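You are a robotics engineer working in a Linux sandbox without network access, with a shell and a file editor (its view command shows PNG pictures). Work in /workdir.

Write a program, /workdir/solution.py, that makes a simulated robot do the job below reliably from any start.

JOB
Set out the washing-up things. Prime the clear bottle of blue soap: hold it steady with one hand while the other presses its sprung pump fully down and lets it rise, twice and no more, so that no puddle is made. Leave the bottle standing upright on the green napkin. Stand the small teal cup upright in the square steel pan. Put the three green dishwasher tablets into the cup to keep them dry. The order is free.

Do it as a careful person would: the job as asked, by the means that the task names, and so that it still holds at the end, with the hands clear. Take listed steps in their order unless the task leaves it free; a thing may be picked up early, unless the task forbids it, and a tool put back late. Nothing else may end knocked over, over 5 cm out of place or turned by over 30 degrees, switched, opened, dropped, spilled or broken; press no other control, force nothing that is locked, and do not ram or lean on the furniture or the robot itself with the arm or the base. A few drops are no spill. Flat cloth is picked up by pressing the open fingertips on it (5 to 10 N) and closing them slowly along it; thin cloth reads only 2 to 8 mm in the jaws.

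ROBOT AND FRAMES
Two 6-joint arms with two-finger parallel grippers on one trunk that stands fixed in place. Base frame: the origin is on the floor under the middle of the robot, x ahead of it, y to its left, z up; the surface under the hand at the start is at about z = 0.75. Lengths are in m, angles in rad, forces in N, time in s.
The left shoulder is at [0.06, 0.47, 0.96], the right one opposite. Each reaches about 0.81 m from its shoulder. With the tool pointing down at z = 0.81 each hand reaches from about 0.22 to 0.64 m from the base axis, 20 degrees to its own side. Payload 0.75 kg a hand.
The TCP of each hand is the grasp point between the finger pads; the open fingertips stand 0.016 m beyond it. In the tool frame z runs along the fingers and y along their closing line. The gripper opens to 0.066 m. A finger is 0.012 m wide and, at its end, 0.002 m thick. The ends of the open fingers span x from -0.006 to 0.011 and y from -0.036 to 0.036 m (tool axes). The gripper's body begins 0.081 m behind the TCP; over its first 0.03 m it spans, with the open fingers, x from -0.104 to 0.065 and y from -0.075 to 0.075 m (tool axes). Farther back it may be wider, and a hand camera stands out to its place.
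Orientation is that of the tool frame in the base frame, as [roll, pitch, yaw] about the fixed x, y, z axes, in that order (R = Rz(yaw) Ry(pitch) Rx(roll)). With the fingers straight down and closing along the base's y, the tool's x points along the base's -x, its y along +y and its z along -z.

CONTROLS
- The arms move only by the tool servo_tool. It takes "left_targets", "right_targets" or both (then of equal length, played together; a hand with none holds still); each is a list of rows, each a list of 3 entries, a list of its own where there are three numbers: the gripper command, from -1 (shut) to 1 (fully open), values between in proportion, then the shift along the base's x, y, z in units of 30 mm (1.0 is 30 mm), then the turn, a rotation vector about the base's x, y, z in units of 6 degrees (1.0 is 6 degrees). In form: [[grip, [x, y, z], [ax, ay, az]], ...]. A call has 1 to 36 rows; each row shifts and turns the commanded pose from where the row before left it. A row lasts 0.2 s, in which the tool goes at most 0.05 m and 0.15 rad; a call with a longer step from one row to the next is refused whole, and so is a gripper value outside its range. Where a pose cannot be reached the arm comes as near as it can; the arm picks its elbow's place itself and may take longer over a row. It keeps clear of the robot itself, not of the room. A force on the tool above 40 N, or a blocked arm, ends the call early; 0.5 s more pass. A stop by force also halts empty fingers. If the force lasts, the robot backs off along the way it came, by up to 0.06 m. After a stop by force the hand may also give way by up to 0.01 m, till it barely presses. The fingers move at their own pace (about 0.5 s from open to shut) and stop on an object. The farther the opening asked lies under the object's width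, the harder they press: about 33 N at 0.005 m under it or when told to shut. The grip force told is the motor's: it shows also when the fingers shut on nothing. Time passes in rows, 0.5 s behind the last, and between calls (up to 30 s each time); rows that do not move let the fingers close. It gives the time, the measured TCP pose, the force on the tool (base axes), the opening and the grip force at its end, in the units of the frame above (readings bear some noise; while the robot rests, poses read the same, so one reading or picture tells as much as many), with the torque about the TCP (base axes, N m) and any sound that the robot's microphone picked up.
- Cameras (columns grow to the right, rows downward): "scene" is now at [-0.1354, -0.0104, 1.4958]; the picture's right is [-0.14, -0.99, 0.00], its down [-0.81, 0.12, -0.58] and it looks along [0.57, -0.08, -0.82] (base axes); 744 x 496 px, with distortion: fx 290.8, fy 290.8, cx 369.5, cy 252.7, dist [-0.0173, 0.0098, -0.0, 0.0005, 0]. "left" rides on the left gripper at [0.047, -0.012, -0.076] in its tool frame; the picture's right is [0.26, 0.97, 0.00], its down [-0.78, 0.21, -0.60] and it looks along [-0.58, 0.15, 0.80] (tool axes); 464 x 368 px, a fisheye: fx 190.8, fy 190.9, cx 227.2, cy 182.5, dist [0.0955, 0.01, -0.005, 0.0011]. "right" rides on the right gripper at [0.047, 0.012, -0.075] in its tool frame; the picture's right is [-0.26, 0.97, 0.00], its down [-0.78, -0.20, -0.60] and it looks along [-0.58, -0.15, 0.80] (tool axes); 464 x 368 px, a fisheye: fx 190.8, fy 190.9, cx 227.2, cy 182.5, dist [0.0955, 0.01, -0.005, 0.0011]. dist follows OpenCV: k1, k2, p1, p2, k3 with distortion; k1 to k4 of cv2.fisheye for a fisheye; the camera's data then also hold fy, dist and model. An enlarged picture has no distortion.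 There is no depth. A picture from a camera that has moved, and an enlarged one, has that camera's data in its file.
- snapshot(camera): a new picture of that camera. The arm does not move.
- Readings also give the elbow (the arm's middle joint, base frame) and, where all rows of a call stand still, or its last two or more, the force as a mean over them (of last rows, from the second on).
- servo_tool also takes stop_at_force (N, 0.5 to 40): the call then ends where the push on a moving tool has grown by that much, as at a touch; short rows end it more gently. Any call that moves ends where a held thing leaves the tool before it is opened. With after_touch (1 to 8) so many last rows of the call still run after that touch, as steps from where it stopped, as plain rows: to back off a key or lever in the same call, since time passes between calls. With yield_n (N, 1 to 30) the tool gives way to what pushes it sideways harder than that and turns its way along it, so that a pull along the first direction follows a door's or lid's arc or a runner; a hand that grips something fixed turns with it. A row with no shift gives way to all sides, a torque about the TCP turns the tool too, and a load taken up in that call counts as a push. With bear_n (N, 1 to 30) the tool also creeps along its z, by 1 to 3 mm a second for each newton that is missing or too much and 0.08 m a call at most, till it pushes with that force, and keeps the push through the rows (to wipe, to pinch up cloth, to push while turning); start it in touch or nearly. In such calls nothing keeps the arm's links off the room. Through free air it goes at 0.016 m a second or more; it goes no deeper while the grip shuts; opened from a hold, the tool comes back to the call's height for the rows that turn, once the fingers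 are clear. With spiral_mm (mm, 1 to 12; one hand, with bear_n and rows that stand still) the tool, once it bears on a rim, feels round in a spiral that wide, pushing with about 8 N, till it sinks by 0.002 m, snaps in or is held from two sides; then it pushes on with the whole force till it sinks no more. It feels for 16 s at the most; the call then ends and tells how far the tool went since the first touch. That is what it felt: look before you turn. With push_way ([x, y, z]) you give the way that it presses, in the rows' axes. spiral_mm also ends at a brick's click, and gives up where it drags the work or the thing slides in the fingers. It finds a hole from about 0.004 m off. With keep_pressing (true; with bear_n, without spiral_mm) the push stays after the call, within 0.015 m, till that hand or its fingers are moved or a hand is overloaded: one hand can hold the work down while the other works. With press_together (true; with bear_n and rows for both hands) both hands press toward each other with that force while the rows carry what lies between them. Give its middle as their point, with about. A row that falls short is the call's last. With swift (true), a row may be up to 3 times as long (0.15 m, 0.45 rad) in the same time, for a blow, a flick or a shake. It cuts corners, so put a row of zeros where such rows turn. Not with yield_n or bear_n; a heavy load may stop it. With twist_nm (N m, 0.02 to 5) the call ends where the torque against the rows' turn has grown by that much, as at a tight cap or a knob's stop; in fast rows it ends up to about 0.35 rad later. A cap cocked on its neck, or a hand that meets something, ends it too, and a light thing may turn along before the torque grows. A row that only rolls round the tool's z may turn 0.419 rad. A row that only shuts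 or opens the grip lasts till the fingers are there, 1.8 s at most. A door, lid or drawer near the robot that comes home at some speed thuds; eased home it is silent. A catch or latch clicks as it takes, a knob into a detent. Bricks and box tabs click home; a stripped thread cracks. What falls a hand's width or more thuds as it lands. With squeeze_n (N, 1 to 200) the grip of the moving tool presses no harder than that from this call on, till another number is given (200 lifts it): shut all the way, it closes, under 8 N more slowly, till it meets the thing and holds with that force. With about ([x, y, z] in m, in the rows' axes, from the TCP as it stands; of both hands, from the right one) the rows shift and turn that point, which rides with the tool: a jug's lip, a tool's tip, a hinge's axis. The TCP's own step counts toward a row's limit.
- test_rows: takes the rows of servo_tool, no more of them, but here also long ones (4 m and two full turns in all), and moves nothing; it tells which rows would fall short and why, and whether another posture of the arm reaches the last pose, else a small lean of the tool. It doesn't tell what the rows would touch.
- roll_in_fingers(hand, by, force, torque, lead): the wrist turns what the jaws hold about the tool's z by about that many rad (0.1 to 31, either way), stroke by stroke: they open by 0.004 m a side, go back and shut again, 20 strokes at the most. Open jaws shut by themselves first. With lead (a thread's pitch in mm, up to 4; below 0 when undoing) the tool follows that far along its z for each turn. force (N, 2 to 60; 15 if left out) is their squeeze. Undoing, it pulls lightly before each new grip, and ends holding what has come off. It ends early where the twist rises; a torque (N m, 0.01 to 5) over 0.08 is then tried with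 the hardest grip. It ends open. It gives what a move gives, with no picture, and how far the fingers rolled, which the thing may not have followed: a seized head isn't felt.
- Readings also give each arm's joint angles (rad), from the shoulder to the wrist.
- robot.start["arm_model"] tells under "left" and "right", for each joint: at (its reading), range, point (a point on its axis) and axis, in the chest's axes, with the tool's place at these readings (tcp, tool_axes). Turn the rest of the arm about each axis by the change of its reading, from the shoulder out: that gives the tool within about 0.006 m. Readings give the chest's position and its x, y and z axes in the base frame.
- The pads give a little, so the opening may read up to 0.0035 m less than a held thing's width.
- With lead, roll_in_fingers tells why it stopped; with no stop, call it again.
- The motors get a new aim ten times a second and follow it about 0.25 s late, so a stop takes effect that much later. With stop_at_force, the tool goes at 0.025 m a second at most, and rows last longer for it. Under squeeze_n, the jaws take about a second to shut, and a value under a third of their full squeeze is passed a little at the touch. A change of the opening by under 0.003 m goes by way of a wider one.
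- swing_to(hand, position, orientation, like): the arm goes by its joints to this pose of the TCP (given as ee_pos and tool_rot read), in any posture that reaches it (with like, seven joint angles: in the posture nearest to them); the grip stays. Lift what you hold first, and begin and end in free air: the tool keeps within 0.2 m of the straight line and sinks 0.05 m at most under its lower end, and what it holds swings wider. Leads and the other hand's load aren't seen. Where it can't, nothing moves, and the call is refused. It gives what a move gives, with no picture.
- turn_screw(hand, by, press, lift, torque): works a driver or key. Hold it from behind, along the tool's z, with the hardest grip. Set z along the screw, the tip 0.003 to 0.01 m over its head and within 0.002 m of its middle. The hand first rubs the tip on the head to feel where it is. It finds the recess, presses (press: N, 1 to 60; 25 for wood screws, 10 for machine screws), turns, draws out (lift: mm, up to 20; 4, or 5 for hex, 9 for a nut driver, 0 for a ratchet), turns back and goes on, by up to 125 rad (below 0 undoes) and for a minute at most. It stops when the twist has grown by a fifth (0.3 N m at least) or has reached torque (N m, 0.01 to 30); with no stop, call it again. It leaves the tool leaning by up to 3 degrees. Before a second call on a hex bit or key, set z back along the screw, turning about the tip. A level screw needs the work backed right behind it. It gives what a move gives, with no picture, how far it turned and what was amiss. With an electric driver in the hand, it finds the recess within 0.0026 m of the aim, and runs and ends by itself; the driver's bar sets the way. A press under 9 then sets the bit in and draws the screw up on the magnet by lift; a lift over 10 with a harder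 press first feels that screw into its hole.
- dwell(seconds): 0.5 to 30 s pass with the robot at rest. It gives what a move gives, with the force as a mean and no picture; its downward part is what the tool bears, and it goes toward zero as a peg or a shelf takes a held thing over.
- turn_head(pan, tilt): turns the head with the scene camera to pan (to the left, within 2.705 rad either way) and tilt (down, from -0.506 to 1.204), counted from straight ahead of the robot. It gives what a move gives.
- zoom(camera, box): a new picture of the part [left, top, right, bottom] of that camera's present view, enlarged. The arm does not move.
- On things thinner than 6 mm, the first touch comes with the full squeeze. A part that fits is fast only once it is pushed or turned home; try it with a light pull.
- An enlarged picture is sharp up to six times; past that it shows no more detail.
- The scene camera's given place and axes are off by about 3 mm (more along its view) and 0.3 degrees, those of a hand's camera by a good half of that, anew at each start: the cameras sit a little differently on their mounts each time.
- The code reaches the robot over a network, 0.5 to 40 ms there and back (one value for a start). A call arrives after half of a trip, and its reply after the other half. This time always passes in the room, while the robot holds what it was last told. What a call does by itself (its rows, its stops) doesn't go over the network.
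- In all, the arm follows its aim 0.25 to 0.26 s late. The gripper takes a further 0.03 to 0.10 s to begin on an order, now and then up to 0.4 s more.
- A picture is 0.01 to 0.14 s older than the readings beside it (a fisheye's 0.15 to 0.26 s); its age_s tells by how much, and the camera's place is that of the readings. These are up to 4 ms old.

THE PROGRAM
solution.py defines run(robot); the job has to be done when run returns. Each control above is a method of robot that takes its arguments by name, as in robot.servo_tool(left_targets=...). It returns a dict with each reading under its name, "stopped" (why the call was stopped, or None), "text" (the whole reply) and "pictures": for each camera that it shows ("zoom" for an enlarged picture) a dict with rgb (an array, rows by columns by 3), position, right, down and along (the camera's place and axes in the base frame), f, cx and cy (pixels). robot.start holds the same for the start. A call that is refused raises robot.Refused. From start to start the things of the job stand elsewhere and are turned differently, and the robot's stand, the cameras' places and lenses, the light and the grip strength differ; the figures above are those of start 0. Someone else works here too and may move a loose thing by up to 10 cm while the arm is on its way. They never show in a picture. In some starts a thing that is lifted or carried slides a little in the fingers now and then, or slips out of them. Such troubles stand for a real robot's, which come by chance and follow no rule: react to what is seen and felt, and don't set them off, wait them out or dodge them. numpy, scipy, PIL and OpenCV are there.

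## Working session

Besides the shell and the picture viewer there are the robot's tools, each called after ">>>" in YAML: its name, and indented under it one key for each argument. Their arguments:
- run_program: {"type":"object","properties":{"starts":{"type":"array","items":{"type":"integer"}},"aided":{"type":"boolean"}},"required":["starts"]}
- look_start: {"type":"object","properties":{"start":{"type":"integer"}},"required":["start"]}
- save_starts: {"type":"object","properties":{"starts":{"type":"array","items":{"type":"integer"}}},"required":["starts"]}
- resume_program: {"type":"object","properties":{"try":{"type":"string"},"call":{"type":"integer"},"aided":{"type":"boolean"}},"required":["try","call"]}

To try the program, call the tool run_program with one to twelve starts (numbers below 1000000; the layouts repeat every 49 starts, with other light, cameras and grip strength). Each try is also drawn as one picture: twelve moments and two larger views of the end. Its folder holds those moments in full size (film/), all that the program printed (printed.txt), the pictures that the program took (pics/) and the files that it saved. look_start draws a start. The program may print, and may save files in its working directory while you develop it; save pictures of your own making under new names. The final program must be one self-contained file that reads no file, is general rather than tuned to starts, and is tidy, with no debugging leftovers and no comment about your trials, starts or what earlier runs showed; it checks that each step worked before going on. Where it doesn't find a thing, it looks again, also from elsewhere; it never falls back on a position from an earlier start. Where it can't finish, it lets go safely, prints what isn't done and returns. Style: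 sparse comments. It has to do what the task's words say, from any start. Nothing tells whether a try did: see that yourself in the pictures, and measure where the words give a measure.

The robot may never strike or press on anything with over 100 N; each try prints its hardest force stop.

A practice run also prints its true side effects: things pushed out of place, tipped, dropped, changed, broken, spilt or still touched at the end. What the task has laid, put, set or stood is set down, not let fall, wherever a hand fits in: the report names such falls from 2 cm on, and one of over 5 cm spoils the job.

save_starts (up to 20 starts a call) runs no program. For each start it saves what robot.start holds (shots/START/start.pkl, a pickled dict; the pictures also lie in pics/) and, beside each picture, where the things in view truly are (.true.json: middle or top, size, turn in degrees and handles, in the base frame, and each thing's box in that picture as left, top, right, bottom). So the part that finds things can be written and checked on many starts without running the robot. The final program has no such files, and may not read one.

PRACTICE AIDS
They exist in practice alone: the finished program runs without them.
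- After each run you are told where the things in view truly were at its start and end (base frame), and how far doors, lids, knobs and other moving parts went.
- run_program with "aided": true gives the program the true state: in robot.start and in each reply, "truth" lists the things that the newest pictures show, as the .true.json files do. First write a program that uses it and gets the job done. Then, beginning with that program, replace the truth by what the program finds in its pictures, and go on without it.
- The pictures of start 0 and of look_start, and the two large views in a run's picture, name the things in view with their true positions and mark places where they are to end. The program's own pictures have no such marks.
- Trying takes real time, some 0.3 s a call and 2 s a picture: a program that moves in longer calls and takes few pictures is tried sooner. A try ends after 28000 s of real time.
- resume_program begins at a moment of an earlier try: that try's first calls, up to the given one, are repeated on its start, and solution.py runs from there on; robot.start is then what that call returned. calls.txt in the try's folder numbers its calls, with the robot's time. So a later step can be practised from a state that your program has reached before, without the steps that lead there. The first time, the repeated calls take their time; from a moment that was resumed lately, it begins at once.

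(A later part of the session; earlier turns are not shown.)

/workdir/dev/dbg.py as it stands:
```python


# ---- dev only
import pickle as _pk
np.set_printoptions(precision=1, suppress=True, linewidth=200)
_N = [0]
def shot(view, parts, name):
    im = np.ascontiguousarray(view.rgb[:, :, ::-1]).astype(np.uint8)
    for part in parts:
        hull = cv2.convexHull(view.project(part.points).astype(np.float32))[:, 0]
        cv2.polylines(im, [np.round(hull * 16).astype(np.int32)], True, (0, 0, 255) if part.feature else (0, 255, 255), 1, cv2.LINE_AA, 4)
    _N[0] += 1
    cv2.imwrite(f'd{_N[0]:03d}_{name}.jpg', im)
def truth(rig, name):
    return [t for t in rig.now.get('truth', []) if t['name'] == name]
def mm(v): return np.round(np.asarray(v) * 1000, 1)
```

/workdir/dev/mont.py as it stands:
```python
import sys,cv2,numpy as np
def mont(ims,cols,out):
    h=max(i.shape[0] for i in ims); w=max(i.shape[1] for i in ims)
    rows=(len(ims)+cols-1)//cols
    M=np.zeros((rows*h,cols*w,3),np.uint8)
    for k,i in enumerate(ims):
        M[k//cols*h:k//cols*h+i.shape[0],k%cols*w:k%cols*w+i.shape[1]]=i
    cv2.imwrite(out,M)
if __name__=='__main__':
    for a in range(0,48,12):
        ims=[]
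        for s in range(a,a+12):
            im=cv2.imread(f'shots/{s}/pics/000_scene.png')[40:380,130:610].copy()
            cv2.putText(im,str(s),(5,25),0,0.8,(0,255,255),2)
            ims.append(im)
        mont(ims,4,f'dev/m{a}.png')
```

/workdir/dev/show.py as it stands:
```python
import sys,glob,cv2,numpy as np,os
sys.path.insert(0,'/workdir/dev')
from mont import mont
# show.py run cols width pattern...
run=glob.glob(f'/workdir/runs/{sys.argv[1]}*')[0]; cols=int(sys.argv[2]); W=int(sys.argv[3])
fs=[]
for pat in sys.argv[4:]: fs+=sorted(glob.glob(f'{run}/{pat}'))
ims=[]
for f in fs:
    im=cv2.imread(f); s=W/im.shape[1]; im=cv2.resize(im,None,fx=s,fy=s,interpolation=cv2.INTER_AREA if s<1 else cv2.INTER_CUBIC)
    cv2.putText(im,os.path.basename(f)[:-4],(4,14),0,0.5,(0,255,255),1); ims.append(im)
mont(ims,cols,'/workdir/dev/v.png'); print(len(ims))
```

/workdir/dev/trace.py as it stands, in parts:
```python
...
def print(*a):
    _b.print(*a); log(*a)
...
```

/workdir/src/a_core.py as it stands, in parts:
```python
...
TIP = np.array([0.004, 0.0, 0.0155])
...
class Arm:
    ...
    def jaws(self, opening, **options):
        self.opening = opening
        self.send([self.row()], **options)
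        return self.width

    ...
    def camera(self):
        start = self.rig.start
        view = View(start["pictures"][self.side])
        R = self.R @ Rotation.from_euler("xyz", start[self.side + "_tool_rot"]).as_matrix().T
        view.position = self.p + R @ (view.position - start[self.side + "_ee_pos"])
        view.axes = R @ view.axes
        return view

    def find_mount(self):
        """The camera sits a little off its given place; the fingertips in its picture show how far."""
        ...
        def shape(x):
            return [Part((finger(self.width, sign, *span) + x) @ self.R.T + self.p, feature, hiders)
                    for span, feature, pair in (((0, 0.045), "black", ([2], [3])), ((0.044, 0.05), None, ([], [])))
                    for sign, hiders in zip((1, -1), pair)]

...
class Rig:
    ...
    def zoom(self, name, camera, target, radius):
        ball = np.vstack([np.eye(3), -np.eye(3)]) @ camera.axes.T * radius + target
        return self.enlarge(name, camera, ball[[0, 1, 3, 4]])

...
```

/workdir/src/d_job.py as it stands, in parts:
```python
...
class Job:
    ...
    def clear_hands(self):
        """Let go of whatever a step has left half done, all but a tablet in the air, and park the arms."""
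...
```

View /workdir/dev/v.png

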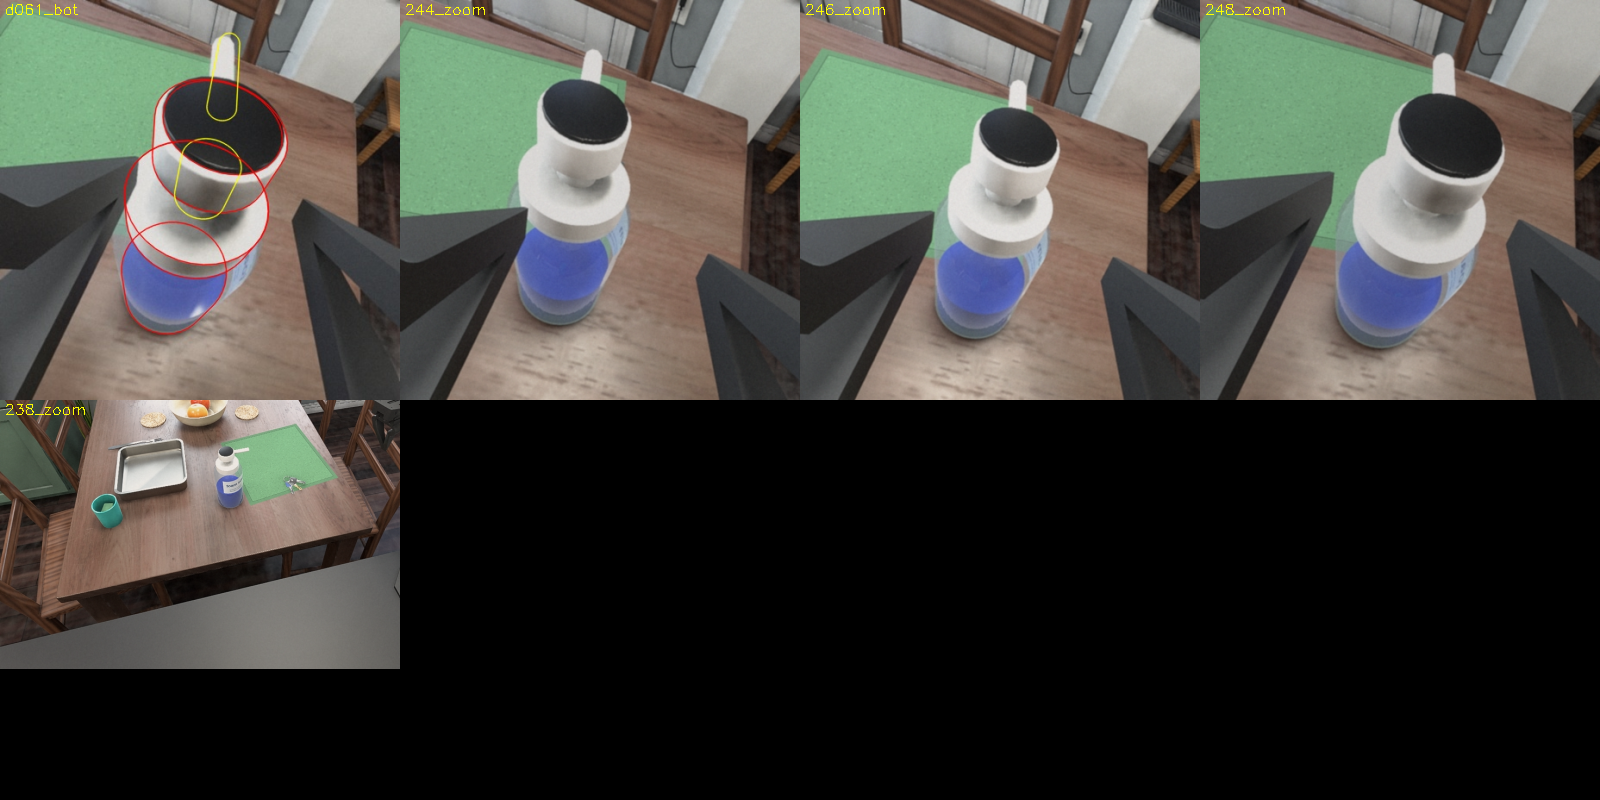

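```bash
cd /workdir; cat src/a_core.py src/b_plan.py src/c_see.py src/d_job.py dev/dbg.py > solution.py; cat >> solution.py <<'E'
_fit=fit
def fit(view,shape,x0,*a):
    x,q=_fit(view,shape,x0,*a); print(mm(x),'%.2f'%q); shot(view,shape(x),'mount'); return x,q
def run(robot):
    j=Job(robot); j.clear_hands()
    for arm in j.arms.values(): arm.find_mount()
    for w in (0.044,0.02):
        j.rig.left.jaws(w); j.rig.left.mount=np.zeros(3); j.rig.left.find_mount()
E
```

```text
(no output)
```

>>> run_program:
  starts: [1017]
  aided: true

```text
start 1017: the program ran to its end; ended at 5 s after 8 calls; force stops 0; side effects: none; picture: runs/045_start1017/film.png
truly, at the start (base frame, m): hand soap bottle middle [0.586, -0.04, 0.828], turned -105.0 degrees; hand soap pump middle [0.582, -0.039, 0.928], slid to -0.0 (shut 0.0, open 0.013); green napkin middle [0.62, -0.26, 0.75], its own corners [[0.747, -0.091, 0.75], [0.45, -0.133, 0.75], [0.492, -0.43, 0.75], [0.789, -0.388, 0.75]], 100% lying open; brush cup middle [0.5, 0.25, 0.788], turned 180.0 degrees; cakepan top [0.65, 0.14, 0.754], turned 180.0 degrees; dishwasher tablet middle [0.464, 0.058, 0.758], turned -135.0 degrees; dishwasher tablet middle [0.325, 0.028, 0.758], turned -3.0 degrees; dishwasher tablet middle [0.424, -0.003, 0.758], turned -160.0 degrees; bunch of keys middle [0.5, -0.28, 0.754], turned -150.0 degrees
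truly, at the end (base frame, m): hand soap bottle middle [0.586, -0.04, 0.828], turned -105.0 degrees; hand soap pump middle [0.582, -0.039, 0.928], slid to -0.0 (shut 0.0, open 0.013); green napkin middle [0.62, -0.26, 0.75], its own corners [[0.747, -0.091, 0.75], [0.45, -0.133, 0.75], [0.492, -0.43, 0.75], [0.789, -0.388, 0.75]], 100% lying open; brush cup middle [0.5, 0.25, 0.788], turned 180.0 degrees; cakepan top [0.65, 0.14, 0.754], turned 180.0 degrees; dishwasher tablet middle [0.464, 0.058, 0.758], turned -135.0 degrees; dishwasher tablet middle [0.325, 0.028, 0.758], turned -3.0 degrees; dishwasher tablet middle [0.424, -0.003, 0.758], turned -160.0 degrees; bunch of keys middle [0.5, -0.28, 0.754], turned -150.0 degrees
truly, parts that move: hand soap pump slides from 0 (shut) to 13 (open) mm: -0 at the start, -0 to -0 on the way, -0 at the end
[ 1.  -0.1 -3.5] 0.73
[ 0.1  0.4 -0.4] 0.91
[-1.3  2.6  2.2] 0.96
[-0.6  2.3  0.7] 0.81
```

```bash
cd /workdir; python dev/show.py 045_start1017 4 400 'd0*'
```

```text
4
```

View /workdir/dev/v.png

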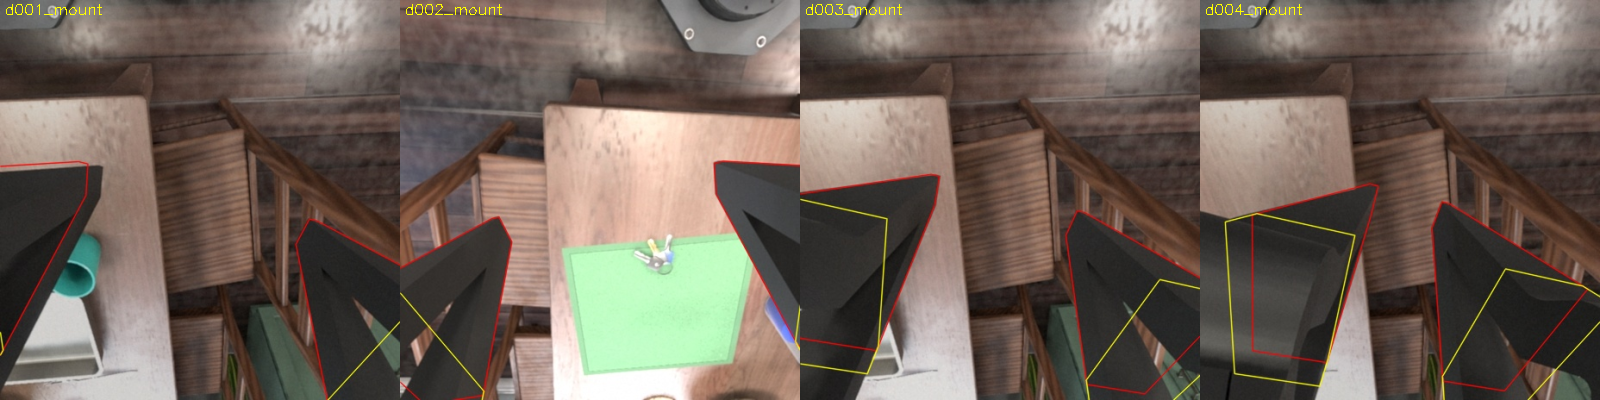

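```bash
cd /workdir; cat src/a_core.py src/b_plan.py src/c_see.py src/d_job.py dev/dbg.py > solution.py; cat >> solution.py <<'E'
def run(robot):
    j=Job(robot); j.clear_hands(); D=[]
    for arm in j.arms.values():
        for w in (0.066,0.044):
            arm.jaws(w); view = arm.rig.zoom(arm.side, arm.camera(), arm.p + arm.R @ TIP, 0.055)
            D.append((arm.side,arm.rig.now['pictures']['zoom'],arm.p,arm.R,arm.width))
    _pk.dump(D,open('mount.pkl','wb'))
E
```

```text
(no output)
```

>>> run_program:
  starts: [1017,380,1010,327,1013,282,1045,272]
  aided: true

```text
start 1017: the program ran to its end; ended at 6 s after 10 calls; force stops 0; side effects: none; picture: runs/046_start1017/film.png
truly, at the start (base frame, m): hand soap bottle middle [0.586, -0.04, 0.828], turned -105.0 degrees; hand soap pump middle [0.582, -0.039, 0.928], slid to -0.0 (shut 0.0, open 0.013); green napkin middle [0.62, -0.26, 0.75], its own corners [[0.747, -0.091, 0.75], [0.45, -0.133, 0.75], [0.492, -0.43, 0.75], [0.789, -0.388, 0.75]], 100% lying open; brush cup middle [0.5, 0.25, 0.788], turned 180.0 degrees; cakepan top [0.65, 0.14, 0.754], turned 180.0 degrees; dishwasher tablet middle [0.464, 0.058, 0.758], turned -135.0 degrees; dishwasher tablet middle [0.325, 0.028, 0.758], turned -3.0 degrees; dishwasher tablet middle [0.424, -0.003, 0.758], turned -160.0 degrees; bunch of keys middle [0.5, -0.28, 0.754], turned -150.0 degrees
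truly, at the end (base frame, m): hand soap bottle middle [0.586, -0.04, 0.828], turned -105.0 degrees; hand soap pump middle [0.582, -0.039, 0.928], slid to -0.0 (shut 0.0, open 0.013); green napkin middle [0.62, -0.26, 0.75], its own corners [[0.747, -0.091, 0.75], [0.45, -0.133, 0.75], [0.492, -0.43, 0.75], [0.789, -0.388, 0.75]], 100% lying open; brush cup middle [0.5, 0.25, 0.788], turned 180.0 degrees; cakepan top [0.65, 0.14, 0.754], turned 180.0 degrees; dishwasher tablet middle [0.464, 0.058, 0.758], turned -135.0 degrees; dishwasher tablet middle [0.325, 0.028, 0.758], turned -3.0 degrees; dishwasher tablet middle [0.424, -0.003, 0.758], turned -160.0 degrees; bunch of keys middle [0.5, -0.28, 0.754], turned -150.0 degrees
truly, parts that move: hand soap pump slides from 0 (shut) to 13 (open) mm: -0 at the start, -0 to -0 on the way, -0 at the end

start 380: the program ran to its end; ended at 7 s after 10 calls; force stops 0; side effects: none; picture: runs/046_start380/film.png
truly, at the start (base frame, m): hand soap bottle middle [0.586, -0.04, 0.828], turned -105.0 degrees; hand soap pump middle [0.582, -0.039, 0.928], slid to -0.0 (shut 0.0, open 0.013); green napkin middle [0.62, -0.26, 0.75], its own corners [[0.747, -0.091, 0.75], [0.45, -0.133, 0.75], [0.492, -0.429, 0.75], [0.789, -0.388, 0.75]], 100% lying open; brush cup middle [0.5, 0.25, 0.788], turned 180.0 degrees; cakepan top [0.65, 0.14, 0.754], turned -180.0 degrees; dishwasher tablet middle [0.464, 0.058, 0.758], turned -135.0 degrees; dishwasher tablet middle [0.325, 0.028, 0.758], turned -3.0 degrees; dishwasher tablet middle [0.424, -0.003, 0.758], turned -160.0 degrees
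truly, at the end (base frame, m): hand soap bottle middle [0.586, -0.04, 0.828], turned -105.0 degrees; hand soap pump middle [0.582, -0.039, 0.928], slid to -0.0 (shut 0.0, open 0.013); green napkin middle [0.62, -0.26, 0.75], its own corners [[0.747, -0.091, 0.75], [0.45, -0.133, 0.75], [0.492, -0.429, 0.75], [0.789, -0.388, 0.75]], 100% lying open; brush cup middle [0.5, 0.25, 0.788], turned 180.0 degrees; cakepan top [0.65, 0.14, 0.754], turned -180.0 degrees; dishwasher tablet middle [0.464, 0.058, 0.758], turned -135.0 degrees; dishwasher tablet middle [0.325, 0.028, 0.758], turned -3.0 degrees; dishwasher tablet middle [0.424, -0.003, 0.758], turned -160.0 degrees; bunch of keys middle [0.5, -0.28, 0.754], turned -150.0 degrees
truly, parts that move: hand soap pump slides from 0 (shut) to 13 (open) mm: -0 at the start, -0 to -0 on the way, -0 at the end

start 1010: the program ran to its end; ended at 7 s after 10 calls; force stops 0; side effects: none; picture: runs/046_start1010/film.png
truly, at the start (base frame, m): hand soap bottle middle [0.574, 0.014, 0.828], turned -120.0 degrees; hand soap pump middle [0.571, 0.016, 0.928], slid to -0.0 (shut 0.0, open 0.013); green napkin middle [0.57, -0.21, 0.75], its own corners [[0.697, -0.041, 0.75], [0.4, -0.083, 0.75], [0.442, -0.379, 0.75], [0.739, -0.338, 0.75]], 100% lying open; brush cup middle [0.45, 0.3, 0.788], turned 180.0 degrees; cakepan top [0.6, 0.19, 0.754], turned -180.0 degrees; dishwasher tablet middle [0.362, 0.18, 0.758], turned 125.0 degrees; dishwasher tablet middle [0.27, 0.126, 0.758], turned 85.0 degrees; dishwasher tablet middle [0.406, 0.073, 0.758], turned -119.0 degrees; bunch of keys middle [0.45, -0.23, 0.754], turned -150.0 degrees
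truly, at the end (base frame, m): hand soap bottle middle [0.574, 0.014, 0.828], turned -120.0 degrees; hand soap pump middle [0.571, 0.016, 0.928], slid to -0.0 (shut 0.0, open 0.013); green napkin middle [0.57, -0.21, 0.75], its own corners [[0.697, -0.041, 0.75], [0.4, -0.083, 0.75], [0.442, -0.379, 0.75], [0.739, -0.338, 0.75]], 100% lying open; brush cup middle [0.45, 0.3, 0.788], turned 180.0 degrees; cakepan top [0.6, 0.19, 0.754], turned -180.0 degrees; dishwasher tablet middle [0.362, 0.18, 0.758], turned 125.0 degrees; dishwasher tablet middle [0.27, 0.126, 0.758], turned 85.0 degrees; dishwasher tablet middle [0.406, 0.073, 0.758], turned -119.0 degrees; bunch of keys middle [0.45, -0.23, 0.754], turned -150.0 degrees
truly, parts that move: hand soap pump slides from 0 (shut) to 13 (open) mm: -0 at the start, -0 to -0 on the way, -0 at the end

start 327: the program ran to its end; ended at 6 s after 10 calls; force stops 0; side effects: none; picture: runs/046_start327/film.png
truly, at the start (base frame, m): hand soap bottle middle [0.541, -0.036, 0.828], turned 12.0 degrees; hand soap pump middle [0.542, -0.04, 0.928], slid to -0.0 (shut 0.0, open 0.013); green napkin middle [0.62, -0.26, 0.75], its own corners [[0.747, -0.091, 0.75], [0.45, -0.133, 0.75], [0.492, -0.43, 0.75], [0.789, -0.388, 0.75]], 100% lying open; brush cup middle [0.5, 0.25, 0.788], turned 180.0 degrees; cakepan top [0.65, 0.14, 0.754], turned 180.0 degrees; dishwasher tablet middle [0.389, 0.075, 0.758], turned 105.0 degrees; dishwasher tablet middle [0.317, 0.034, 0.758], turned 152.0 degrees; dishwasher tablet middle [0.446, 0.008, 0.758], turned -177.0 degrees
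truly, at the end (base frame, m): hand soap bottle middle [0.541, -0.036, 0.828], turned 12.0 degrees; hand soap pump middle [0.542, -0.04, 0.928], slid to -0.0 (shut 0.0, open 0.013); green napkin middle [0.62, -0.26, 0.75], its own corners [[0.747, -0.091, 0.75], [0.45, -0.133, 0.75], [0.492, -0.43, 0.75], [0.789, -0.388, 0.75]], 100% lying open; brush cup middle [0.5, 0.25, 0.788], turned 180.0 degrees; cakepan top [0.65, 0.14, 0.754], turned 180.0 degrees; dishwasher tablet middle [0.389, 0.075, 0.758], turned 105.0 degrees; dishwasher tablet middle [0.317, 0.034, 0.758], turned 152.0 degrees; dishwasher tablet middle [0.446, 0.008, 0.758], turned -177.0 degrees; bunch of keys middle [0.5, -0.28, 0.754], turned -150.0 degrees
truly, parts that move: hand soap pump slides from 0 (shut) to 13 (open) mm: -0 at the start, -0 to -0 on the way, -0 at the end

start 1013: the program ran to its end; ended at 7 s after 10 calls; force stops 0; side effects: none; picture: runs/046_start1013/film.png
truly, at the start (base frame, m): hand soap bottle middle [0.541, -0.036, 0.828], turned 12.0 degrees; hand soap pump middle [0.542, -0.04, 0.928], slid to -0.0 (shut 0.0, open 0.013); green napkin middle [0.62, -0.26, 0.75], its own corners [[0.747, -0.091, 0.75], [0.45, -0.133, 0.75], [0.492, -0.429, 0.75], [0.789, -0.388, 0.75]], 100% lying open; brush cup middle [0.5, 0.25, 0.788], turned 180.0 degrees; cakepan top [0.65, 0.14, 0.754], turned -180.0 degrees; dishwasher tablet middle [0.389, 0.075, 0.758], turned 106.0 degrees; dishwasher tablet middle [0.317, 0.034, 0.758], turned 152.0 degrees; dishwasher tablet middle [0.446, 0.008, 0.758], turned -176.0 degrees
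truly, at the end (base frame, m): hand soap bottle middle [0.541, -0.036, 0.828], turned 12.0 degrees; hand soap pump middle [0.542, -0.04, 0.928], slid to -0.0 (shut 0.0, open 0.013); green napkin middle [0.62, -0.26, 0.75], its own corners [[0.747, -0.091, 0.75], [0.45, -0.133, 0.75], [0.492, -0.429, 0.75], [0.789, -0.388, 0.75]], 100% lying open; brush cup middle [0.5, 0.25, 0.788], turned 180.0 degrees; cakepan top [0.65, 0.14, 0.754], turned -180.0 degrees; dishwasher tablet middle [0.389, 0.075, 0.758], turned 106.0 degrees; dishwasher tablet middle [0.317, 0.034, 0.758], turned 152.0 degrees; dishwasher tablet middle [0.446, 0.008, 0.758], turned -176.0 degrees; bunch of keys middle [0.5, -0.28, 0.754], turned -150.0 degrees
truly, parts that move: hand soap pump slides from 0 (shut) to 13 (open) mm: -0 at the start, -0 to -0 on the way, -0 at the end

start 282: the program ran to its end; ended at 7 s after 10 calls; force stops 0; side effects: none; picture: runs/046_start282/film.png
truly, at the start (base frame, m): hand soap bottle middle [0.586, -0.04, 0.828], turned -105.0 degrees; hand soap pump middle [0.582, -0.039, 0.928], slid to -0.0 (shut 0.0, open 0.013); green napkin middle [0.62, -0.26, 0.75], its own corners [[0.747, -0.091, 0.75], [0.45, -0.133, 0.75], [0.492, -0.43, 0.75], [0.789, -0.388, 0.75]], 100% lying open; brush cup middle [0.5, 0.25, 0.788], turned 180.0 degrees; cakepan top [0.65, 0.14, 0.754], turned 180.0 degrees; dishwasher tablet middle [0.464, 0.058, 0.758], turned -135.0 degrees; dishwasher tablet middle [0.325, 0.028, 0.758], turned -3.0 degrees; dishwasher tablet middle [0.424, -0.003, 0.758], turned -160.0 degrees
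truly, at the end (base frame, m): hand soap bottle middle [0.586, -0.04, 0.828], turned -105.0 degrees; hand soap pump middle [0.582, -0.039, 0.928], slid to -0.0 (shut 0.0, open 0.013); green napkin middle [0.62, -0.26, 0.75], its own corners [[0.747, -0.091, 0.75], [0.45, -0.133, 0.75], [0.492, -0.43, 0.75], [0.789, -0.388, 0.75]], 100% lying open; brush cup middle [0.5, 0.25, 0.788], turned 180.0 degrees; cakepan top [0.65, 0.14, 0.754], turned 180.0 degrees; dishwasher tablet middle [0.464, 0.058, 0.758], turned -135.0 degrees; dishwasher tablet middle [0.325, 0.028, 0.758], turned -3.0 degrees; dishwasher tablet middle [0.424, -0.003, 0.758], turned -160.0 degrees; bunch of keys middle [0.5, -0.28, 0.754], turned -150.0 degrees
truly, parts that move: hand soap pump slides from 0 (shut) to 13 (open) mm: -0 at the start, -0 to -0 on the way, -0 at the end

start 1045: the program ran to its end; ended at 6 s after 10 calls; force stops 0; side effects: none; picture: runs/046_start1045/film.png
truly, at the start (base frame, m): hand soap bottle middle [0.583, 0.059, 0.828], turned 178.0 degrees; hand soap pump middle [0.583, 0.063, 0.928], slid to -0.0 (shut 0.0, open 0.013); green napkin middle [0.52, -0.16, 0.75], its own corners [[0.647, 0.009, 0.75], [0.35, -0.033, 0.75], [0.392, -0.329, 0.75], [0.689, -0.288, 0.75]], 100% lying open; brush cup middle [0.4, 0.35, 0.788], turned 180.0 degrees; cakepan top [0.55, 0.24, 0.754], turned -180.0 degrees; dishwasher tablet middle [0.335, 0.228, 0.758], turned -85.0 degrees; dishwasher tablet middle [0.244, 0.117, 0.758], turned -74.0 degrees; dishwasher tablet middle [0.336, 0.082, 0.758], turned 96.0 degrees
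truly, at the end (base frame, m): hand soap bottle middle [0.583, 0.059, 0.828], turned 178.0 degrees; hand soap pump middle [0.583, 0.063, 0.928], slid to -0.0 (shut 0.0, open 0.013); green napkin middle [0.52, -0.16, 0.75], its own corners [[0.647, 0.009, 0.75], [0.35, -0.033, 0.75], [0.392, -0.329, 0.75], [0.689, -0.288, 0.75]], 100% lying open; brush cup middle [0.4, 0.35, 0.788], turned 180.0 degrees; cakepan top [0.55, 0.24, 0.754], turned -180.0 degrees; dishwasher tablet middle [0.335, 0.228, 0.758], turned -85.0 degrees; dishwasher tablet middle [0.244, 0.117, 0.758], turned -74.0 degrees; dishwasher tablet middle [0.336, 0.082, 0.758], turned 96.0 degrees; bunch of keys middle [0.4, -0.18, 0.754], turned -150.0 degrees
truly, parts that move: hand soap pump slides from 0 (shut) to 13 (open) mm: -0 at the start, -0 to -0 on the way, -0 at the end

start 272: the program ran to its end; ended at 5 s after 10 calls; force stops 0; side effects: none; picture: runs/046_start272/film.png
truly, at the start (base frame, m): hand soap bottle middle [0.527, 0.064, 0.828], turned 173.0 degrees; hand soap pump middle [0.528, 0.068, 0.928], slid to -0.0 (shut 0.0, open 0.013); green napkin middle [0.52, -0.16, 0.75], its own corners [[0.647, 0.009, 0.75], [0.35, -0.033, 0.75], [0.392, -0.329, 0.75], [0.689, -0.288, 0.75]], 100% lying open; brush cup middle [0.4, 0.35, 0.788], turned 180.0 degrees; cakepan top [0.55, 0.24, 0.754], turned -180.0 degrees; dishwasher tablet middle [0.415, 0.232, 0.758], turned -28.0 degrees; dishwasher tablet middle [0.267, 0.114, 0.758], turned 49.0 degrees; dishwasher tablet middle [0.346, 0.109, 0.758], turned -130.0 degrees
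truly, at the end (base frame, m): hand soap bottle middle [0.527, 0.064, 0.828], turned 173.0 degrees; hand soap pump middle [0.528, 0.068, 0.928], slid to -0.0 (shut 0.0, open 0.013); green napkin middle [0.52, -0.16, 0.75], its own corners [[0.647, 0.009, 0.75], [0.35, -0.033, 0.75], [0.392, -0.329, 0.75], [0.689, -0.288, 0.75]], 100% lying open; brush cup middle [0.4, 0.35, 0.788], turned 180.0 degrees; cakepan top [0.55, 0.24, 0.754], turned -180.0 degrees; dishwasher tablet middle [0.415, 0.232, 0.758], turned -28.0 degrees; dishwasher tablet middle [0.267, 0.114, 0.758], turned 49.0 degrees; dishwasher tablet middle [0.346, 0.109, 0.758], turned -130.0 degrees; bunch of keys middle [0.4, -0.18, 0.754], turned -150.0 degrees
truly, parts that move: hand soap pump slides from 0 (shut) to 13 (open) mm: -0 at the start, -0 to -0 on the way, -0 at the end
```

```bash
cd /workdir; ls; ls src dev; wc -l src/*; cat dev/build.sh
```

```text
dev
pics
runs
shots
solution.py
src
start0
dev:
an1.py
brief.sh
build.sh
cache0.pkl
cache1.pkl
colstat.py
dbg.py
e1.py
e10.py
e11.py
e12.py
e13.py
e14.py
e15.py
e16.py
e17.py
e18.py
e19.py
e2.py
e20.py
e21.py
e3.py
e4.py
e5.py
e6.py
e7.py
e8.py
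e9.py
geo.py
geo2.py
geo3.py
geo4.py
lib0.py
m0.png
m12.png
m24.png
m36.png
mont.py
nap.py
p0.txt
p1.txt
pan_fit.py
plan2.py
plan3.py
plan4.py
plan5.py
plan_test.py
pnp.py
resume.py
see_all.py
see_low.py
see_show.py
see_test.py
show.py
summ.py
surv.py
t1.py
t10.py
t11.py
t12.py
t6.py
t7.py
t8.py
t9.py
tab_cache.py
tab_show.py
tab_test.py
tabfit.py
trace.py
truth_survey.py
v.png
v1.png
vis0.py

src:
a_core.py
b_plan.py
c_see.py
d_job.py
  547 src/a_core.py
  361 src/b_plan.py
  189 src/c_see.py
  375 src/d_job.py
 1472 total
cd /workdir
case $1 in
trace) cat src/a_core.py src/b_plan.py src/c_see.py src/d_job.py dev/dbg.py dev/trace.py > solution.py;;
final) cat src/a_core.py src/b_plan.py src/c_see.py src/d_job.py > solution.py;;
esac
python -c "import ast; ast.parse(open('solution.py').read())"
```

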